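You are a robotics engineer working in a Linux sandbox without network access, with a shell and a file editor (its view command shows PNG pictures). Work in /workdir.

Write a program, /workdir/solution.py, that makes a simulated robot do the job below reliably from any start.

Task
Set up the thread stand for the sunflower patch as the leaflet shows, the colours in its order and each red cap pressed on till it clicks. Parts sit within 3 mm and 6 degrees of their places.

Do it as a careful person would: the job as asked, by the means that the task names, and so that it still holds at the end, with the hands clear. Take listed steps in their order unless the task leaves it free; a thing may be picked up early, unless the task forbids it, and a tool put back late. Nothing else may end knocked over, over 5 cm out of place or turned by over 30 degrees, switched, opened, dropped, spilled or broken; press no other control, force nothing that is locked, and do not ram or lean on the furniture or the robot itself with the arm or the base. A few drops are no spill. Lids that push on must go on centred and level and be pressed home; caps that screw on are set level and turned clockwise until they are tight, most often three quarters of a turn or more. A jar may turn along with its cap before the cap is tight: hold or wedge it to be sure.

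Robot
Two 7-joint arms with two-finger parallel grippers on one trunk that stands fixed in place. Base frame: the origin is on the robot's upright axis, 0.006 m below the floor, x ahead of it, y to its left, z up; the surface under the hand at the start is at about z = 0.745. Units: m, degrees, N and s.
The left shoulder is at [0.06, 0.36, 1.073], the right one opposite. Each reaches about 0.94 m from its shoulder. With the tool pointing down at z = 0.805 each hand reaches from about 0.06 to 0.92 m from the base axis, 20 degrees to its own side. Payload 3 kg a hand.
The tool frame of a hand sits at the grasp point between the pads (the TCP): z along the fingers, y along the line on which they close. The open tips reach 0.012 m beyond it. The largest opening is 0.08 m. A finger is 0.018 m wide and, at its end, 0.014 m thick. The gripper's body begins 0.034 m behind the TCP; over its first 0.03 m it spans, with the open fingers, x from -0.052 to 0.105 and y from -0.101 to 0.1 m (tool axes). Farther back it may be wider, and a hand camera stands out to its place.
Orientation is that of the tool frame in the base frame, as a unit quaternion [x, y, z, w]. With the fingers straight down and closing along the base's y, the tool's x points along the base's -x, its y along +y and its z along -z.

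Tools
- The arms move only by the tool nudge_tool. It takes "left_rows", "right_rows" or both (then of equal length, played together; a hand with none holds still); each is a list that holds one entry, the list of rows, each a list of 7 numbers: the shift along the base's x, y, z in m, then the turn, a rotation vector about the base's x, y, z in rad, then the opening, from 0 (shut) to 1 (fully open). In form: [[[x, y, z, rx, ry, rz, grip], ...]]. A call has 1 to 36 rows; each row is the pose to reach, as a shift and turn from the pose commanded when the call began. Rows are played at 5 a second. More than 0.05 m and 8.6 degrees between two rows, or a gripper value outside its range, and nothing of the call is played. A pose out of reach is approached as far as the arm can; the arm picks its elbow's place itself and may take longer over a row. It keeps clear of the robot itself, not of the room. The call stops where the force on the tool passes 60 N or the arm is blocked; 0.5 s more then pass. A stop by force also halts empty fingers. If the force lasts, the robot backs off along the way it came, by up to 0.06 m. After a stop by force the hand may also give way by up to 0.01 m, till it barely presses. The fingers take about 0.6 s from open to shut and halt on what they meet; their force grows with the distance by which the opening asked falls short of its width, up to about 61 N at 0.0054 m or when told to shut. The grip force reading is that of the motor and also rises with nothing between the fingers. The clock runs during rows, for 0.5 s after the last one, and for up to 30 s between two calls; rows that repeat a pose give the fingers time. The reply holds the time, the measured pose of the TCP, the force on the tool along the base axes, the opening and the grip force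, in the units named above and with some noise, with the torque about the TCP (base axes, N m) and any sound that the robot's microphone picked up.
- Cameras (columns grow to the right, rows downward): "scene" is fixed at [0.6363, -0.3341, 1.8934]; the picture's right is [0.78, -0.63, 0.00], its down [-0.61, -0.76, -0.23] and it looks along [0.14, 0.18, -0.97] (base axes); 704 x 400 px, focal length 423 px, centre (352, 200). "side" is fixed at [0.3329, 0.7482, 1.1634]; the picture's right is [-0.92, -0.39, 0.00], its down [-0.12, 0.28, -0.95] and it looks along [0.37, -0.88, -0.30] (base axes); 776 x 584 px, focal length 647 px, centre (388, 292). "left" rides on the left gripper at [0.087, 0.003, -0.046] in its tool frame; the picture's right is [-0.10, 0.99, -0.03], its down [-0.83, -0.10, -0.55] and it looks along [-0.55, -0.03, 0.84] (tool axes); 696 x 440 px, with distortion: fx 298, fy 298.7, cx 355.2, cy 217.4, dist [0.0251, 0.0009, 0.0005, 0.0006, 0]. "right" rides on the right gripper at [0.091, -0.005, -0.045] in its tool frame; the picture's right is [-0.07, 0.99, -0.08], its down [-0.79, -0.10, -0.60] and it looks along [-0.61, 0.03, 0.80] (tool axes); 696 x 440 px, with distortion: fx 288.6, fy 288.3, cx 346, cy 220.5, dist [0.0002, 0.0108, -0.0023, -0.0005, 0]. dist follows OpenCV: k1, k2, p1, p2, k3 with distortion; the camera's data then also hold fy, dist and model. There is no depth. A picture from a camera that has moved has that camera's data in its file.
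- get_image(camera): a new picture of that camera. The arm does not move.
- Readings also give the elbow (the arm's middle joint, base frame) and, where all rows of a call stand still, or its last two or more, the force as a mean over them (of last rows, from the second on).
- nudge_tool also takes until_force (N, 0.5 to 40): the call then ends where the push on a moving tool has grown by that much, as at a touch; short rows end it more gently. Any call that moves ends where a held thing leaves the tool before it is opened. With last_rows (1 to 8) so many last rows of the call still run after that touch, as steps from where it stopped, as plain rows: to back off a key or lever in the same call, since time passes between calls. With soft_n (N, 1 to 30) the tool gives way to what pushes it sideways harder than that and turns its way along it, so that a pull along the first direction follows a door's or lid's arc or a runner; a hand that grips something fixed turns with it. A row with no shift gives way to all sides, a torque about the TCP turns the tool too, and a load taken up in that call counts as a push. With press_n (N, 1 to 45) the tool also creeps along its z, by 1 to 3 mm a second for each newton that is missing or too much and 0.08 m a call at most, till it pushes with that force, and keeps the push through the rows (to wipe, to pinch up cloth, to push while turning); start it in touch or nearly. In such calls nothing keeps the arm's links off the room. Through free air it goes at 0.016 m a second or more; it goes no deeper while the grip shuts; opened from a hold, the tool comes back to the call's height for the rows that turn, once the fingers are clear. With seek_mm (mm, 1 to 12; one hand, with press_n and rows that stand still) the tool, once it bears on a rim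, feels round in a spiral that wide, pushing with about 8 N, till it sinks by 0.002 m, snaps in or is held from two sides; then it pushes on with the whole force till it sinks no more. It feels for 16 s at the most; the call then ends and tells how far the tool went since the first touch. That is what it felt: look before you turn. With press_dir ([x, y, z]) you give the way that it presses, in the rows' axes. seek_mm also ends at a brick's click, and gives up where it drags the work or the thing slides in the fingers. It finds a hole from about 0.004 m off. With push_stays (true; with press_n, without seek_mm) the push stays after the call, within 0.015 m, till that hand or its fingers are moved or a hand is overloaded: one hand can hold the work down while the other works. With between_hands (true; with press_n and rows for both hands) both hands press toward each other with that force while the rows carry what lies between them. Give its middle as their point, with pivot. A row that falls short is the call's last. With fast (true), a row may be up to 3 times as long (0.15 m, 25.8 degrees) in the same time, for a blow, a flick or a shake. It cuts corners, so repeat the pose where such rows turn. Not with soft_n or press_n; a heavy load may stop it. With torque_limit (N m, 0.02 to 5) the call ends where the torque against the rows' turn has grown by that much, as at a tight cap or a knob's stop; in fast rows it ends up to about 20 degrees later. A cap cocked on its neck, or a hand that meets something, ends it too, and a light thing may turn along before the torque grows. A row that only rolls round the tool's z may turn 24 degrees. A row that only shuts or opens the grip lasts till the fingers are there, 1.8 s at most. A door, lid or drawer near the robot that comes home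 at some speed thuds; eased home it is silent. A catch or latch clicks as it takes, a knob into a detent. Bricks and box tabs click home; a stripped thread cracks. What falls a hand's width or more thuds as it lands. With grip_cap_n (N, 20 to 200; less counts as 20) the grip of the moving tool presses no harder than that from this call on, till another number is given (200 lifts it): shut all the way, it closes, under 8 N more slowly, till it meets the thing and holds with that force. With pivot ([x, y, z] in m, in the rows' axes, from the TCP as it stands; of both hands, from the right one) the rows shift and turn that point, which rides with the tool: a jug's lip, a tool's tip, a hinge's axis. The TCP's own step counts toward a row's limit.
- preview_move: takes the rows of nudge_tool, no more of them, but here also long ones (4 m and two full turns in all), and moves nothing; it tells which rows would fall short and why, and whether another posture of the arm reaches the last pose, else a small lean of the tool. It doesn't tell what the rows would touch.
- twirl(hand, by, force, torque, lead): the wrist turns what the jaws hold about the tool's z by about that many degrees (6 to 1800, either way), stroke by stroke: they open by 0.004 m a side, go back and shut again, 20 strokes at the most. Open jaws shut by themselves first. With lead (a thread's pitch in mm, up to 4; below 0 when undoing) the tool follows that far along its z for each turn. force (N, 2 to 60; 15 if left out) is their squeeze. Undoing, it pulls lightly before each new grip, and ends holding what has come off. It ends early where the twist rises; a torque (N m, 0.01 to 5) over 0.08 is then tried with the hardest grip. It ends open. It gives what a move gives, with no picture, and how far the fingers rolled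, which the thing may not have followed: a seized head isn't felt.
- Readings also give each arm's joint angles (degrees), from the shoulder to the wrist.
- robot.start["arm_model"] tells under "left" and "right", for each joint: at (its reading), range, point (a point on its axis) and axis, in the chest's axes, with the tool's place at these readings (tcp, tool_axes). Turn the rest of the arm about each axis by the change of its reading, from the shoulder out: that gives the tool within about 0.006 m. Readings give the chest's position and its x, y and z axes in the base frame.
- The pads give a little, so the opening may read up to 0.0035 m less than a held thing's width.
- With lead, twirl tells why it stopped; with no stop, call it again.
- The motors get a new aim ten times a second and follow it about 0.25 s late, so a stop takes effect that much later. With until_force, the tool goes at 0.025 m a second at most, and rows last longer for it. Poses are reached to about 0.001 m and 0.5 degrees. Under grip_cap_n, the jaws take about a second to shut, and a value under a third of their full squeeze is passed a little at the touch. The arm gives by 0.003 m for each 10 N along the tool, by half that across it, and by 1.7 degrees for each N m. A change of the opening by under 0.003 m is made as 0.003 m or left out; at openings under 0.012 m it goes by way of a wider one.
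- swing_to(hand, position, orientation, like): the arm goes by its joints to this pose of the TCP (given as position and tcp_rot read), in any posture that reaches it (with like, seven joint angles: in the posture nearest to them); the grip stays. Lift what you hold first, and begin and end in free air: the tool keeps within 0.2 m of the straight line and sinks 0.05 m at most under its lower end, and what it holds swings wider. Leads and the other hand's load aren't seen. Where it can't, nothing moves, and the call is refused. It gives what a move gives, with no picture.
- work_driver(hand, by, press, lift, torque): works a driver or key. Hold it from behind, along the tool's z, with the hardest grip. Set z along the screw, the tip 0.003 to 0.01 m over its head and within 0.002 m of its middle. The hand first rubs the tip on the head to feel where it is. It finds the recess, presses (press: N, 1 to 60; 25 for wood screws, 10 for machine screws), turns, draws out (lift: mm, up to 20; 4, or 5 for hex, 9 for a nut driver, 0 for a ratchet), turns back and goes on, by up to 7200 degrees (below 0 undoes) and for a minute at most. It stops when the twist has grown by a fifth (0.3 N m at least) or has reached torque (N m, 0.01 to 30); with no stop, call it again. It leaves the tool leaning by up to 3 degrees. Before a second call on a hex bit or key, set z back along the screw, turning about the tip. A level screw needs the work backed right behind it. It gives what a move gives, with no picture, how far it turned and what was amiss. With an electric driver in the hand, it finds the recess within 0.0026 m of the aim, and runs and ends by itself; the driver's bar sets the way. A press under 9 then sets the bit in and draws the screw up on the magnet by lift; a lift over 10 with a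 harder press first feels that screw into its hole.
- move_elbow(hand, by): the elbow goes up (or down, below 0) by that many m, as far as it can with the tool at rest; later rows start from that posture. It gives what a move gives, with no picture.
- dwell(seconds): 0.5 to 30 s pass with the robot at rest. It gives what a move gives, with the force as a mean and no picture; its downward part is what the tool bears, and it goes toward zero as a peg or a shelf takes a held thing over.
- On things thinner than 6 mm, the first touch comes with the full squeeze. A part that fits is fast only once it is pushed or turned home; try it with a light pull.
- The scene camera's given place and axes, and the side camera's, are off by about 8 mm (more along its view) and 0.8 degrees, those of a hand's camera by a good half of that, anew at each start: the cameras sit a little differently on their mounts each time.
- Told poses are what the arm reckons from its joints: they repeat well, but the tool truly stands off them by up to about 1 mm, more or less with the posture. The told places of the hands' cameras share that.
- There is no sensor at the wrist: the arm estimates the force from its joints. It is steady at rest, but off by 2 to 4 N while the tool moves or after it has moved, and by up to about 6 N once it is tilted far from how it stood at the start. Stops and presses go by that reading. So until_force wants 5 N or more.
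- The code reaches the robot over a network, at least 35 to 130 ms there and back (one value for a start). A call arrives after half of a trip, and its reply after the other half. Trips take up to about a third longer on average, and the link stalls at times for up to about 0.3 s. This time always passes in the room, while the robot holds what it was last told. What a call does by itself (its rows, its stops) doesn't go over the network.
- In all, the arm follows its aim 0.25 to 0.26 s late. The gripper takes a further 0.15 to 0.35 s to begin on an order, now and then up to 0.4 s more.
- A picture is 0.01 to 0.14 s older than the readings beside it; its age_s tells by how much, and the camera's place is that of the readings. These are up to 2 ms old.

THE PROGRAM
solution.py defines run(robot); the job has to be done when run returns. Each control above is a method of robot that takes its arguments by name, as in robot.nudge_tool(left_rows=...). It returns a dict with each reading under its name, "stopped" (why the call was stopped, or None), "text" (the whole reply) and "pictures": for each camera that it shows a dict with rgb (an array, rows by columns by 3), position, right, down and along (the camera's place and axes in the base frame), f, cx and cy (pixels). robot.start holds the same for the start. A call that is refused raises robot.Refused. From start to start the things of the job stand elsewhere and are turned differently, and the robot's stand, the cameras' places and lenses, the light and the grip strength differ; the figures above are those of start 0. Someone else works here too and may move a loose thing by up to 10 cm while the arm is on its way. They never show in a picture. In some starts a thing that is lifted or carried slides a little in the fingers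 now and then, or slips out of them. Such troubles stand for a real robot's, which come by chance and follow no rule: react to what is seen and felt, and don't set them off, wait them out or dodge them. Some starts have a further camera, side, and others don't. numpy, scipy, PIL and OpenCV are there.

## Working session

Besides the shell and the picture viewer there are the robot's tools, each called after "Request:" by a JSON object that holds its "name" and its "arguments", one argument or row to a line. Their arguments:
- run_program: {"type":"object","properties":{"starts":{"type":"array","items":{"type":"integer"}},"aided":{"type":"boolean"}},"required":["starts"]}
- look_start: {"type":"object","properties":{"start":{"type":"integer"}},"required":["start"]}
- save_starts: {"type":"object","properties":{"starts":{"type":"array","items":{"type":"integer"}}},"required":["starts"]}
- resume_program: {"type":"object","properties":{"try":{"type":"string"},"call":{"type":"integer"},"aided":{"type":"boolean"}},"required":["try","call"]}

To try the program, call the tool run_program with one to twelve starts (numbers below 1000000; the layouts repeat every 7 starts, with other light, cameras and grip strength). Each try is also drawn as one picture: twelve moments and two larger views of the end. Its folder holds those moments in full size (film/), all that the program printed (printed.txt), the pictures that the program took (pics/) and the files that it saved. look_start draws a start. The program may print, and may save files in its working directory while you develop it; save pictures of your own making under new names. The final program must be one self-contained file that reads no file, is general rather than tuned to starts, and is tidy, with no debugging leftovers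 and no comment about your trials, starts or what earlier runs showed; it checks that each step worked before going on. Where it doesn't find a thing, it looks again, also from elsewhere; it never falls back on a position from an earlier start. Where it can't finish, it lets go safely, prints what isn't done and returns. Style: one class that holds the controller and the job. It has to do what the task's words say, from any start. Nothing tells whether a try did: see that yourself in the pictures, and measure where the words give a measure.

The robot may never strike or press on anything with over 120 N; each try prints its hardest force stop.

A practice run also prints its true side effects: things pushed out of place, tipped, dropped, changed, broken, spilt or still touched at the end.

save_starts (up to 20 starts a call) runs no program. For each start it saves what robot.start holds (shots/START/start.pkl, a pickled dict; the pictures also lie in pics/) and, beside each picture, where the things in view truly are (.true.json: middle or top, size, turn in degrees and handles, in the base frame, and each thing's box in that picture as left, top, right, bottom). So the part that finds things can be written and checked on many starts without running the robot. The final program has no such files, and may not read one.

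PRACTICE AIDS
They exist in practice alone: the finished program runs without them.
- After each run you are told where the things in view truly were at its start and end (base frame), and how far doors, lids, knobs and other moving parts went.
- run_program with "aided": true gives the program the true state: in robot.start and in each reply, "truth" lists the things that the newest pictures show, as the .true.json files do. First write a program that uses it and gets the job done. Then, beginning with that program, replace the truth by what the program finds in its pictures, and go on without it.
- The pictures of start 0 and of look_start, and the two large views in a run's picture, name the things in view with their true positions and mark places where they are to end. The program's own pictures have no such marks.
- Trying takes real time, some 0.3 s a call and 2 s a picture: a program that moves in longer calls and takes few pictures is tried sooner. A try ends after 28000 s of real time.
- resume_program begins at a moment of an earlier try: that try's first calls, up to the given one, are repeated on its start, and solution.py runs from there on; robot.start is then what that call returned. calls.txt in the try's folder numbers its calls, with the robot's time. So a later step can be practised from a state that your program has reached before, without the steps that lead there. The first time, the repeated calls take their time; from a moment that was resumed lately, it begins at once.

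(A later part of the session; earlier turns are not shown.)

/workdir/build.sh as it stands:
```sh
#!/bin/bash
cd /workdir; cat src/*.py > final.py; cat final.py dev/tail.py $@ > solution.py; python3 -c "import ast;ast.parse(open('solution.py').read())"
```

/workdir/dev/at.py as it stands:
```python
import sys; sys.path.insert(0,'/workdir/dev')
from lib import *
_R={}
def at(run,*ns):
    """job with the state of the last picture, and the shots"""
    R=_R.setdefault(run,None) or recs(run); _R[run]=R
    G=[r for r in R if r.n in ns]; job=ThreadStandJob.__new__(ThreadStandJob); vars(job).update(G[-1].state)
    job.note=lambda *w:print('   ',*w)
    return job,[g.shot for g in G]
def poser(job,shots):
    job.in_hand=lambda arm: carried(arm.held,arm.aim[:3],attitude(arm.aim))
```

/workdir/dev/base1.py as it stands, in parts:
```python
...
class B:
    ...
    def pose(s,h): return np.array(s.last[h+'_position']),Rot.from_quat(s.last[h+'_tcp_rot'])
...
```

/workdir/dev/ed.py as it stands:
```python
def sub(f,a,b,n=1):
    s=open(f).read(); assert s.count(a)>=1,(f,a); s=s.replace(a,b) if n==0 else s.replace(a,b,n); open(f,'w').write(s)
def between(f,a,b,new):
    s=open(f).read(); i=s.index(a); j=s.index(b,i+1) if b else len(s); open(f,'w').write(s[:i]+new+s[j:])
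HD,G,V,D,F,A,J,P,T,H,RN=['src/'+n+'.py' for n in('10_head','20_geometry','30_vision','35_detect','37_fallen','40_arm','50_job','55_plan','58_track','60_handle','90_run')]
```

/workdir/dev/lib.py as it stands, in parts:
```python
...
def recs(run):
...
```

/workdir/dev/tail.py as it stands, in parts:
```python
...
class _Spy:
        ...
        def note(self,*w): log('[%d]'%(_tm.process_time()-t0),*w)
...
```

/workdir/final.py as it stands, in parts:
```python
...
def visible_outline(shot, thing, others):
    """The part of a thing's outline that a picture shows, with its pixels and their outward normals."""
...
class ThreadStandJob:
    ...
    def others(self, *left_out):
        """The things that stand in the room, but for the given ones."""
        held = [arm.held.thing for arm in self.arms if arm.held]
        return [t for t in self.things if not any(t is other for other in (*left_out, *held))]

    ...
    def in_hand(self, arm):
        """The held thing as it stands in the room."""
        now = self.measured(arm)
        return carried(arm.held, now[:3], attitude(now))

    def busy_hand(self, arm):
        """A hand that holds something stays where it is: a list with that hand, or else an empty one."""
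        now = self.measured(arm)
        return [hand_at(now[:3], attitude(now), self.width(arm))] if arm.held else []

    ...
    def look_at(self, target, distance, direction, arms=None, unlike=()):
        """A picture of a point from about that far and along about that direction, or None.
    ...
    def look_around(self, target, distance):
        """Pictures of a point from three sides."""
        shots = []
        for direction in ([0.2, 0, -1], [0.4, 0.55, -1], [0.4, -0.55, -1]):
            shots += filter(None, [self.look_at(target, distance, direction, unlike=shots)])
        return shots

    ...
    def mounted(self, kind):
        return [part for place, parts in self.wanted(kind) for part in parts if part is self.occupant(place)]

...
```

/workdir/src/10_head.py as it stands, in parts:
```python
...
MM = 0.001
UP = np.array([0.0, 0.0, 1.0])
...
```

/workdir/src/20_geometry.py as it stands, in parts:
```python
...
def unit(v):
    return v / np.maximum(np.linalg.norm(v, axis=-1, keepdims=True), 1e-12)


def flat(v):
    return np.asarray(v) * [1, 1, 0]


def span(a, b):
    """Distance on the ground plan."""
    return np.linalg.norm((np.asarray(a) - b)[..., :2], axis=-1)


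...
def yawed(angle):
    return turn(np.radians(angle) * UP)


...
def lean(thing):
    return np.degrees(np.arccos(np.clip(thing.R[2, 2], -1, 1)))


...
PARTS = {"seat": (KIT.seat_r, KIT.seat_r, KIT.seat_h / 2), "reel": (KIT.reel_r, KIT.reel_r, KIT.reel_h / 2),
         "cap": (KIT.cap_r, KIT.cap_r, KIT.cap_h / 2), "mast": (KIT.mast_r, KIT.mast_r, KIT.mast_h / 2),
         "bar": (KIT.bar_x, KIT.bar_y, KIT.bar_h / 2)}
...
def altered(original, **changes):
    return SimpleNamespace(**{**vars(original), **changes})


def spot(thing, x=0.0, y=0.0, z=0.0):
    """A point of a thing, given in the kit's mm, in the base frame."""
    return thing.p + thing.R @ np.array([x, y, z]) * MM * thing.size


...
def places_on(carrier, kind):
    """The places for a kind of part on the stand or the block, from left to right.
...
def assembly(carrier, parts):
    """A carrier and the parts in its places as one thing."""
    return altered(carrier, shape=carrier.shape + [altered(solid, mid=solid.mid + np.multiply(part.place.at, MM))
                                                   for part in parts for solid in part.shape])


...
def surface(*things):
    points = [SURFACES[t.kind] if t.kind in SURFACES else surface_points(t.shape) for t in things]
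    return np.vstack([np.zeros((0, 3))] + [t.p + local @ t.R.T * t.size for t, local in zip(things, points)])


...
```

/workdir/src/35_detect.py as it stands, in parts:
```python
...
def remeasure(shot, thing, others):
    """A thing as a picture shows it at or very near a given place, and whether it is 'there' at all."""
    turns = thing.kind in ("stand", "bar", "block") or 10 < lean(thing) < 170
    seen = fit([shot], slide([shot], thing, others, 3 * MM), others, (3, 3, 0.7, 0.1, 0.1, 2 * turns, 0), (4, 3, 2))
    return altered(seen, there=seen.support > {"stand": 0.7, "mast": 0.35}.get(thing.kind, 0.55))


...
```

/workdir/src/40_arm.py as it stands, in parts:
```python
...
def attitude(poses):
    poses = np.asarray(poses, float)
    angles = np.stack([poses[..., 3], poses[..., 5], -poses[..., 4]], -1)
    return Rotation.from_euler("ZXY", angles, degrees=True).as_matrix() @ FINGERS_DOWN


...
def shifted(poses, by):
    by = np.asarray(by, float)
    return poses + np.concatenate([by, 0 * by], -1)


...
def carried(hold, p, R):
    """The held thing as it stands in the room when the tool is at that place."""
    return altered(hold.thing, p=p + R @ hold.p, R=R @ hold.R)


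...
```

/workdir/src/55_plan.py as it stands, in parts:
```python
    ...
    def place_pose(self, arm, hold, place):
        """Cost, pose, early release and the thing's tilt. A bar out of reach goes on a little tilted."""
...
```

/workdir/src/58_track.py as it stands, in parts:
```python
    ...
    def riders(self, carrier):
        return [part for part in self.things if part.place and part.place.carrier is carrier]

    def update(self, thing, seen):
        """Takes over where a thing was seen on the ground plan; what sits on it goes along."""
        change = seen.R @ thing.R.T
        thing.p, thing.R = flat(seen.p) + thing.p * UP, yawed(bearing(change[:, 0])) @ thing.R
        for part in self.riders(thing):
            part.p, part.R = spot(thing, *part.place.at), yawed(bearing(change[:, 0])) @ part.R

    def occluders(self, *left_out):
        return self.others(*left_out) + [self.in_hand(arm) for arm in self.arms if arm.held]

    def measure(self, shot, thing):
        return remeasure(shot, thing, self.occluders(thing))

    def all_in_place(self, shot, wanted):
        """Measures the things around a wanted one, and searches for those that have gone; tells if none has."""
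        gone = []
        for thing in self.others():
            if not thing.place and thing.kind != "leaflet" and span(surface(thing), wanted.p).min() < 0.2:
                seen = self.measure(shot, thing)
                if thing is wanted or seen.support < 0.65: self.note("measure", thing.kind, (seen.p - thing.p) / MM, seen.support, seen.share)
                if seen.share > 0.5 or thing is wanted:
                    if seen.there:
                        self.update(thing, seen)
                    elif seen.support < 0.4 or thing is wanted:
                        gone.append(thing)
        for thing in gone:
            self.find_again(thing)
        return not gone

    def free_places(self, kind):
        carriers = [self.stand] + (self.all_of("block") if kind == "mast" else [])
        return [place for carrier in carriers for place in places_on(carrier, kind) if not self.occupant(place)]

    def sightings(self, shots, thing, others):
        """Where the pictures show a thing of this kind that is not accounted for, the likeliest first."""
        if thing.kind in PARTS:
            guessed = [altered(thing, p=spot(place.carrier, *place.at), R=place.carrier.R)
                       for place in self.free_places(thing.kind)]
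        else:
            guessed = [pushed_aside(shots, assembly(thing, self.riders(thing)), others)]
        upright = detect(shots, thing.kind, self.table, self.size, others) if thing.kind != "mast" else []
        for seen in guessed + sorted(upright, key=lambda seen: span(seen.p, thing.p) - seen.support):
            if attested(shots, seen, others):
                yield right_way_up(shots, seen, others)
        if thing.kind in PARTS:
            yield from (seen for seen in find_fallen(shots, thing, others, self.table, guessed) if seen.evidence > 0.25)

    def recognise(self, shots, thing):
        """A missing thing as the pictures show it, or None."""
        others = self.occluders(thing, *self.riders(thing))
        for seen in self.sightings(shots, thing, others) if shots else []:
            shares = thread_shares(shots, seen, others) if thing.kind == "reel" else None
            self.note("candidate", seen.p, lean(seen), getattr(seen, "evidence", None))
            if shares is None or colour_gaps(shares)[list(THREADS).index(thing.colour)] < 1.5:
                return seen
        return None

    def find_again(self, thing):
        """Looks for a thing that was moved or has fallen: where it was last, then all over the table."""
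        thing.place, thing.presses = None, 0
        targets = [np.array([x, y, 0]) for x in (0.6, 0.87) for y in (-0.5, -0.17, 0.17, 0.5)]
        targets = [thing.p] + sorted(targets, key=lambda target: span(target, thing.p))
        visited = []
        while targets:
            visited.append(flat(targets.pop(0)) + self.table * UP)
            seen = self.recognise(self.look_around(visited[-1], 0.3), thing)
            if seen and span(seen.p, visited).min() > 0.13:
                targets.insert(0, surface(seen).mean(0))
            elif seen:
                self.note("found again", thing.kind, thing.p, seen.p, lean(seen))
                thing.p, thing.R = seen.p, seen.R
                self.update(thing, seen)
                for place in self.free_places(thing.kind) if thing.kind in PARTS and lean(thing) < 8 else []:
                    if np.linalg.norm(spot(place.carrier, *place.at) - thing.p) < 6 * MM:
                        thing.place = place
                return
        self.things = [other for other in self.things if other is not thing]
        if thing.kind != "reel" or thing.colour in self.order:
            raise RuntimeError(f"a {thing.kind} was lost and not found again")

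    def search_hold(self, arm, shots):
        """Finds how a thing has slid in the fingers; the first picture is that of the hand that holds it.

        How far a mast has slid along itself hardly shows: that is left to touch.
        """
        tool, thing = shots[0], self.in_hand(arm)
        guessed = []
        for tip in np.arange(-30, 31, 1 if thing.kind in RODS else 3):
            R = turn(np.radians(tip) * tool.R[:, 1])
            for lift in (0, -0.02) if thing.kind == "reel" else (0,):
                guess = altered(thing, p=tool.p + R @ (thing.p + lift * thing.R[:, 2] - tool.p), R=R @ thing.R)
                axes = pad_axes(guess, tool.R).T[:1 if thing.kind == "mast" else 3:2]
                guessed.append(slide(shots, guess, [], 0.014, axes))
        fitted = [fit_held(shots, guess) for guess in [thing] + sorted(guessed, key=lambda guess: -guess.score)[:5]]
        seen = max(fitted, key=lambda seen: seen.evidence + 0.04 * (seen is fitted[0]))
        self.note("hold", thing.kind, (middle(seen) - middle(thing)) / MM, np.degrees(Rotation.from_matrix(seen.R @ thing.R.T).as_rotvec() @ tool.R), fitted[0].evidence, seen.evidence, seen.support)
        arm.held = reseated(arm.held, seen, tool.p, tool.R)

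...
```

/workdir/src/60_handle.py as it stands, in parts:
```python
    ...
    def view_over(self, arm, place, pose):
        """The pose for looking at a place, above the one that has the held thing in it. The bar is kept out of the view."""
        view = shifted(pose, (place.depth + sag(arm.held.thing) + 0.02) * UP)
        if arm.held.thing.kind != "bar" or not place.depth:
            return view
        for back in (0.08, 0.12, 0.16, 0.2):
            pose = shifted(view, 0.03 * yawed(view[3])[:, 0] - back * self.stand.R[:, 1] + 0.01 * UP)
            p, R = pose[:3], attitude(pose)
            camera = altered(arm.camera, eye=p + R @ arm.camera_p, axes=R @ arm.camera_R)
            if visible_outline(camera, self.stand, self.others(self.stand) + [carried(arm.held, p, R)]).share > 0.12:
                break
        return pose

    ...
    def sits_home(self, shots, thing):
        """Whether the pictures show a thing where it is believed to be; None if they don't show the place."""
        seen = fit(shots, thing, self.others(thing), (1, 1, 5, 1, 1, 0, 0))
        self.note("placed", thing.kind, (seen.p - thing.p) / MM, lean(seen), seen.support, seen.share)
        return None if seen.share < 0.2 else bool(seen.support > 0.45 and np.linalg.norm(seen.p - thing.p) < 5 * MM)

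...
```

```bash
cd /workdir && cat > /tmp/e.py <<'E'
import sys; sys.path.insert(0,'dev')
from ed import *
sub(J,'''            shots += filter(None, [self.look_at(target, distance, direction, unlike=shots)])
''','''            shot = self.look_at(target, distance, direction, unlike=shots)
            if shot:
                shots.append(altered(shot, fingers=shot.fingers + self.loads()))
''')
sub(J,'''    def busy_hand(self, arm):''','''    def loads(self):
        return [self.in_hand(arm) for arm in self.arms if arm.held]

    def busy_hand(self, arm):''')
between(T,'    def occluders(','    def all_in_place(','''    def measure(self, shot, thing):
        return remeasure(shot, thing, self.others(thing) + self.loads())

''')
sub(T,'others = self.occluders(thing, *self.riders(thing))','others = self.others(thing, *self.riders(thing))')
sub(T,'def sightings(self, shots, thing, others):','def sightings(self, shots, thing, others, least):')
sub(T,'seen.evidence > 0.25)','seen.evidence > least)')
sub(T,'''def recognise(self, shots, thing):
        """A missing thing as the pictures show it, or None."""''','''def recognise(self, shots, thing, least=0.33):
        """A missing thing as the pictures show it, or None. least: the evidence needed if it has fallen over."""''')
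sub(T,'self.sightings(shots, thing, others)','self.sightings(shots, thing, others, least)')
between(T,'    def find_again(','    def search_hold(','''    def search(self, thing):
        """Looks for a thing where it was last, then all over the table; in the end, weak evidence has to do."""
        targets = [np.array([x, y, 0]) for x in (0.6, 0.87) for y in (-0.5, -0.17, 0.17, 0.5)]
        targets = [thing.p] + sorted(targets, key=lambda target: span(target, thing.p))
        visited, views = [], []
        while targets:
            visited.append(flat(targets.pop(0)) + self.table * UP)
            views.append(self.look_around(visited[-1], 0.3))
            seen = self.recognise(views[-1], thing)
            if seen and span(seen.p, visited).min() < 0.13:
                return seen
            if seen:
                targets.insert(0, surface(seen).mean(0))
        return next(filter(None, (self.recognise(shots, thing, 0.18) for shots in views)), None)

    def find_again(self, thing):
        """Finds a thing that was moved or has fallen, and takes over where it is now."""
        thing.place, thing.presses = None, 0
        seen = self.search(thing)
        if seen is None:
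            self.things = [other for other in self.things if other is not thing]
            if thing.kind != "reel" or thing.colour in self.order:
                raise RuntimeError(f"a {thing.kind} was lost and not found again")
            return
        self.note("found again", thing.kind, thing.p, seen.p, lean(seen))
        if thing.kind not in PARTS:
            return self.update(thing, seen)
        thing.p, thing.R = seen.p, seen.R
        for place in self.free_places(thing.kind):
            if lean(thing) < 8 and np.linalg.norm(spot(place.carrier, *place.at) - thing.p) < 6 * MM:
                thing.place = place

''')
sub(H,'np.linalg.norm(seen.p - thing.p) < 5 * MM)','np.linalg.norm(seen.p - thing.p) < 6 * MM)')
E
python3 /tmp/e.py
cat > /tmp/s.py <<'E'
import sys; sys.path.insert(0,'dev')
from at import *
for run,ns in (('014_start28',(278,280,282)),('014_start30',(262,264,266))):
    job,shots=at(run,*ns); arm=job.arms[1]
    for s in shots: s.fingers.append(carried(arm.held,s.p,s.R))
    print(job.recognise(shots,job.stand).p-job.stand.p)
for n in (20,21,22,23,24,26,28,30):
    R=recs(f'014_start{n}'); r=[r for r in R if any(a.held and a.held.thing.kind=='bar' for a in r.arms)][0]
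    job,(s,)=at(f'014_start{n}',r.n); arm=[a for a in job.arms if a.held][0]; arm.camera=altered(s,fingers=[]); pl=places_on(job.stand,'bar')[0]
    w=job.place_pose(arm,arm.held,pl); v=job.view_over(arm,pl,w.pose); print(n,w.pose[3:],round(w.cost,1),((v-w.pose)[:3]@job.stand.R)[1].round(2))
E
OMP_NUM_THREADS=1 python3 /tmp/s.py; OMP_NUM_THREADS=1 python3 dev/find.py 'seat|cap|bar|0:70' | cut -d' ' -f1,6-
```

```text
    candidate [ 0.8011 -0.0602  0.7455] 2.2588727439225506e-06 0.24197042034147317
[-0.0015  0.0009  0.0008]
    candidate [ 0.784  -0.0908  0.7378] 1.4787793334710982e-06 0.2144584355179511
[-0.0013  0.0007  0.0003]
20 [-105.173   -10.0797   -0.102 ] 0.6 -0.2
21 [-122.4615  -10.0055   -0.1167] 0.9 -0.16
22 [90.044  19.9853  0.1518] 0.5 -0.08
23 [-131.1956   -9.9607    0.0231] 0.6 -0.2
24 [-73.152    9.8046   8.8795] 3.9 -0.12
26 [-103.4214    0.0887   -0.0726] 0.6 -0.16
28 [-122.7199  -10.0025    0.1161] 0.9 -0.2
30 [-131.1979  -10.005     0.1783] 0.6 -0.2
013_start0:33:seat  0.768] 0 vis 2 -> err 1 lean 0 sup 0.97 ev 0.57 sc 0.53 7s
013_start0:70:reel 0 vis 3 -> err 1 lean 0 sup 0.99 ev 0.69 sc 0.72 0s
013_start0:103:cap -0.17   0.752] 0 vis 3 -> err 1 lean 0 sup 1.00 ev 0.70 sc 0.62 0s
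013_start0:183:bar  0.752] 0 vis 3 -> err 2 lean 0 sup 0.98 ev 0.68 sc 0.49 0s
013_start1:32:seat 0.736] 0 vis 3 -> err 1 lean 0 sup 1.00 ev 0.70 sc 0.51 0s
013_start1:100:cap 180 vis 3 -> err 1 lean 180 sup 0.82 ev 0.50 sc 0.59 2s
013_start1:198:bar 0 vis 3 -> err 1 lean 0 sup 0.99 ev 0.69 sc 0.50 0s
013_start2:32:seat  0.743] 180 vis 1 -> err 2 lean 0 sup 0.95 ev 0.57 sc 0.57 0s
013_start2:111:cap  0.744] 180 vis 3 -> err 2 lean 180 sup 1.00 ev 0.70 sc 0.62 0s
013_start2:189:bar  0.744] 180 vis 3 -> err 2 lean 0 sup 1.00 ev 0.70 sc 0.54 0s
013_start4:33:seat  0.754] 0 vis 3 -> err 1 lean 0 sup 0.83 ev 0.53 sc 0.48 0s
013_start4:100:cap    0.772] 0 vis 3 -> err 1 lean 0 sup 0.85 ev 0.52 sc 0.59 2s
013_start4:173:bar   0.757] 90 vis 3 -> err 1 lean 90 sup 0.85 ev 0.53 sc 0.45 6s
013_start5:33:seat  0.853] 180 vis 3 -> err 208 lean 0 sup 1.00 ev 0.70 sc 0.58 0s
013_start5:96:cap  0.754] 0 vis 2 -> err 2 lean 33 sup 0.83 ev 0.43 sc 0.54 2s
013_start5:180:bar  0.738] 0 vis 3 -> err 0 lean 0 sup 0.99 ev 0.69 sc 0.46 0s
```

```bash
cd /workdir && cat > /tmp/s.py <<'E'
import sys; sys.path.insert(0,'dev')
from at import *
for run in sys.argv[1:]:
  R=recs(run); out=[]; ref=None
  for r in R:
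    job,(s,)=at(run,r.n) if r.stand else (None,(None,))
    if not job or not job.order or len(job.mounted('cap'))<3: continue
    held=[carried(a.held,a.aim[:3],attitude(a.aim)) for a in job.arms if a.held]; st=job.stand
    x=remeasure(s,st,job.others(st)+held)
    if not x.there or x.share<.1: continue
    W=assembly(st,job.riders(st)); y=remeasure(s,W,job.others(st,*job.riders(st))+held)
    ref=ref or x
    d=(x.p-ref.p)@st.R/MM; e=(y.p-ref.p)@st.R/MM; v=unit(s.eye-st.p)
    out.append('%s%s o%.0f %.1f,%.1f|%.1f,%.1f'%(s.hand[0],held[0].kind[0].upper() if held else '-',np.degrees(np.arccos(v[2])),*d[:2],*e[:2]))
  print(run,' ; '.join(out[-11:]))
E
OMP_NUM_THREADS=1 python3 /tmp/s.py 014_start2{0,1,2,3,4,6,9}
```

```text
014_start20 l- o38 0.3,1.5|0.3,0.3 ; rM o24 -0.0,-0.1|0.1,-0.0 ; lM o56 1.9,1.8|1.9,1.1 ; rM o24 0.1,-0.1|0.2,0.0 ; r- o26 -0.3,0.1|-0.3,0.1 ; rM o24 0.3,-0.2|0.2,-0.0 ; lM o39 2.4,0.6|1.8,0.5 ; rM o24 0.3,-0.1|0.2,0.0 ; r- o26 0.3,-0.0|0.2,0.2 ; l- o38 -0.1,1.9|-0.0,0.7 ; r- o36 -0.1,1.4|-0.3,0.2
014_start21 l- o33 -0.4,1.4|-0.4,0.6 ; rM o22 -0.2,0.4|-0.2,0.4 ; lM o50 1.8,1.7|1.4,1.0 ; rM o22 -0.2,0.5|-0.2,0.5 ; r- o24 -0.1,0.4|0.0,0.4 ; rM o20 0.2,0.0|0.1,0.3 ; rM o20 0.2,0.0|0.1,0.3 ; r- o21 -0.3,0.2|-0.2,0.5 ; l- o33 -0.4,1.3|-0.4,0.5 ; r- o69 -4.3,3.1|-4.2,1.4 ; r- o36 -0.2,2.4|-0.1,1.1
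014_start22 lM o23 -0.2,-0.4|-0.0,-0.5 ; rM o37 0.8,2.3|-0.2,1.9 ; lM o23 -0.2,-0.5|-0.0,-0.6 ; l- o25 -0.2,-0.1|-0.2,-0.0 ; rM o21 0.7,0.3|0.8,0.3 ; lM o42 1.7,0.1|1.1,0.0 ; rM o20 0.9,0.3|0.9,0.4 ; r- o22 0.9,0.2|1.0,0.3 ; l- o41 -0.2,2.7|-0.1,0.4 ; lB o19 -0.1,-0.7|-0.2,-0.4 ; l- o41 0.1,2.5|0.1,0.4
014_start23 rM o26 -0.1,-0.3|-0.2,-0.3 ; lM o55 -0.1,0.3|-0.4,-0.7 ; rM o26 0.1,-0.4|0.0,-0.5 ; r- o28 -0.4,-0.3|-0.4,-0.3 ; rM o17 -0.0,-0.6|-0.2,-0.2 ; rM o17 -0.0,-0.4|-0.2,-0.1 ; r- o18 -0.0,-0.6|-0.1,-0.5 ; l- o40 0.5,2.0|0.6,0.4 ; r- o67 -1.9,0.6|1.0,0.5 ; rB o31 1.6,-0.3|1.1,-0.0 ; r- o36 0.4,1.3|0.4,-0.0
014_start24 r- o24 0.0,-0.3|-0.1,-0.2 ; r- o52 -1.0,-1.0|-1.3,-1.0 ; rM o26 -0.1,-1.2|-0.1,-0.1 ; lM o43 0.1,-0.9|-0.0,-0.1 ; rM o26 -0.1,-0.8|-0.1,-0.2 ; r- o28 -0.0,-0.9|-0.2,-0.3 ; r- o39 0.3,3.1|0.3,1.0 ; rB o24 -1.6,0.3|-0.4,0.4 ; rB o24 0.6,0.3|-0.4,0.4 ; rB o24 -0.2,0.7|-0.3,0.7 ; r- o39 0.2,2.8|0.3,0.8
014_start26 lM o57 -2.3,1.1|-2.1,0.7 ; rM o25 -0.9,-0.3|-1.0,-0.1 ; r- o27 -1.0,-0.3|-0.9,-0.2 ; r- o53 -0.6,-0.1|-0.6,-0.1 ; rM o22 0.0,0.1|-0.0,0.3 ; rM o22 -0.0,0.1|-0.1,0.3 ; r- o23 -0.2,0.2|-0.2,0.5 ; l- o39 -0.6,2.3|-0.5,0.9 ; r- o62 1.2,1.8|1.0,-0.4 ; rB o27 0.4,-0.4|-0.3,-0.3 ; r- o39 -0.3,1.1|-0.2,-0.1
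014_start29 lM o24 -0.1,-0.2|-0.1,-0.1 ; rM o37 -1.2,-0.1|-1.6,-0.2 ; lM o24 0.0,-0.2|0.0,-0.1 ; l- o26 0.1,-0.2|0.1,-0.1 ; rM o20 -0.3,-0.3|-0.3,-0.1 ; lM o34 -0.0,-0.4|0.1,-0.5 ; rM o20 -0.3,-0.1|-0.2,-0.1 ; r- o22 -0.7,0.0|-0.7,0.1 ; l- o33 -0.6,1.6|-0.4,0.3 ; lB o20 -0.9,-0.4|-0.9,-0.4 ; l- o33 -0.8,1.3|-0.7,0.1
```

```bash
cd /workdir && cat > /tmp/e.py <<'E'
import sys; sys.path.insert(0,'dev')
from ed import *
sub(T,'''        return remeasure(shot, thing, self.others(thing) + self.loads())''','''        riders = self.riders(thing)
        return remeasure(shot, assembly(thing, riders), self.others(thing, *riders) + self.loads())''')
sub(D,'{"stand": 0.7, "mast": 0.35}.get(thing.kind, 0.55)','(0.35 if thing.kind == "mast" else 0.55)')
sub(T,'''                    if seen.there:
                        self.update(thing, seen)
                    elif seen.support < 0.4 or thing is wanted:
                        gone.append(thing)''','''                    if seen.there and (thing is wanted or thing.kind in PARTS):
                        self.update(thing, seen)
                    elif seen.support < 0.4 or thing is wanted:
                        gone.append(thing)''')
sub(H,'''        for back in (0.08, 0.12, 0.16, 0.2):''','''        stand = assembly(self.stand, self.riders(self.stand))
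        for back in np.arange(0.08, 0.21, 0.02):''')
sub(H,'''visible_outline(camera, self.stand, self.others(self.stand) + [carried(arm.held, p, R)]).share > 0.12''','''visible_outline(camera, stand, [carried(arm.held, p, R)]).share > 0.3''')
E
python3 /tmp/e.py
cat > /tmp/s.py <<'E'
import sys; sys.path.insert(0,'dev')
from at import *
for n in (20,21,22,23,24,26,28,30):
    R=recs(f'014_start{n}'); r=[r for r in R if any(a.held and a.held.thing.kind=='bar' for a in r.arms)][0]
    job,(s,)=at(f'014_start{n}',r.n); arm=[a for a in job.arms if a.held][0]; arm.camera=altered(s,fingers=[]); pl=places_on(job.stand,'bar')[0]
    w=job.place_pose(arm,arm.held,pl); v=job.view_over(arm,pl,w.pose); print(n,w.pose[3:],round(w.cost,1),((v-w.pose)[:3]@job.stand.R)[1].round(2))
    st=assembly(job.stand,job.riders(job.stand)); view=shifted(w.pose,.05*UP)
    for al in (-.02,.03,.08):
        o=[]
        for back in (-.08,-.04,.04,.08,.12,.16):
            pose=shifted(view,al*yawed(view[3])[:,0]-back*job.stand.R[:,1]); p,Rr=pose[:3],attitude(pose)
            o.append(visible_outline(altered(arm.camera,eye=p+Rr@arm.camera_p,axes=Rr@arm.camera_R),st,[carried(arm.held,p,Rr)]).share)
        if n in(22,24,28): print('   ',al,np.round(o,2))
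E
OMP_NUM_THREADS=1 python3 /tmp/s.py
```

```text
20 [-105.173   -10.0797   -0.102 ] 0.6 -0.12
21 [-122.4615  -10.0055   -0.1167] 0.9 -0.08
22 [90.044  19.9853  0.1518] 0.5 -0.08
    -0.02 [0.92 0.87 0.33 0.36 0.83 0.86]
    0.03 [0.97 0.93 0.41 0.46 0.95 0.96]
    0.08 [0.94 0.9  0.38 0.43 0.91 0.93]
23 [-131.1956   -9.9607    0.0231] 0.6 -0.1
24 [-73.152    9.8046   8.8795] 3.9 -0.1
    -0.02 [0.84 0.86 0.4  0.24 0.73 0.96]
    0.03 [0.95 0.95 0.44 0.28 0.77 1.  ]
    0.08 [0.96 0.92 0.48 0.28 0.77 1.  ]
26 [-103.4214    0.0887   -0.0726] 0.6 -0.1
28 [-122.7199  -10.0025    0.1161] 0.9 -0.14
    -0.02 [0.62 0.52 0.02 0.07 0.23 0.43]
    0.03 [0.79 0.69 0.04 0.1  0.28 0.53]
    0.08 [0.97 0.84 0.05 0.16 0.45 0.7 ]
30 [-131.1979  -10.005     0.1783] 0.6 -0.1
```

```bash
cd /workdir && sed -i 's/pose = shifted(view, 0.03 \* yawed/pose = shifted(view, 0.04 * yawed/' src/60_handle.py && ./build.sh
```

```text
(no output)
```

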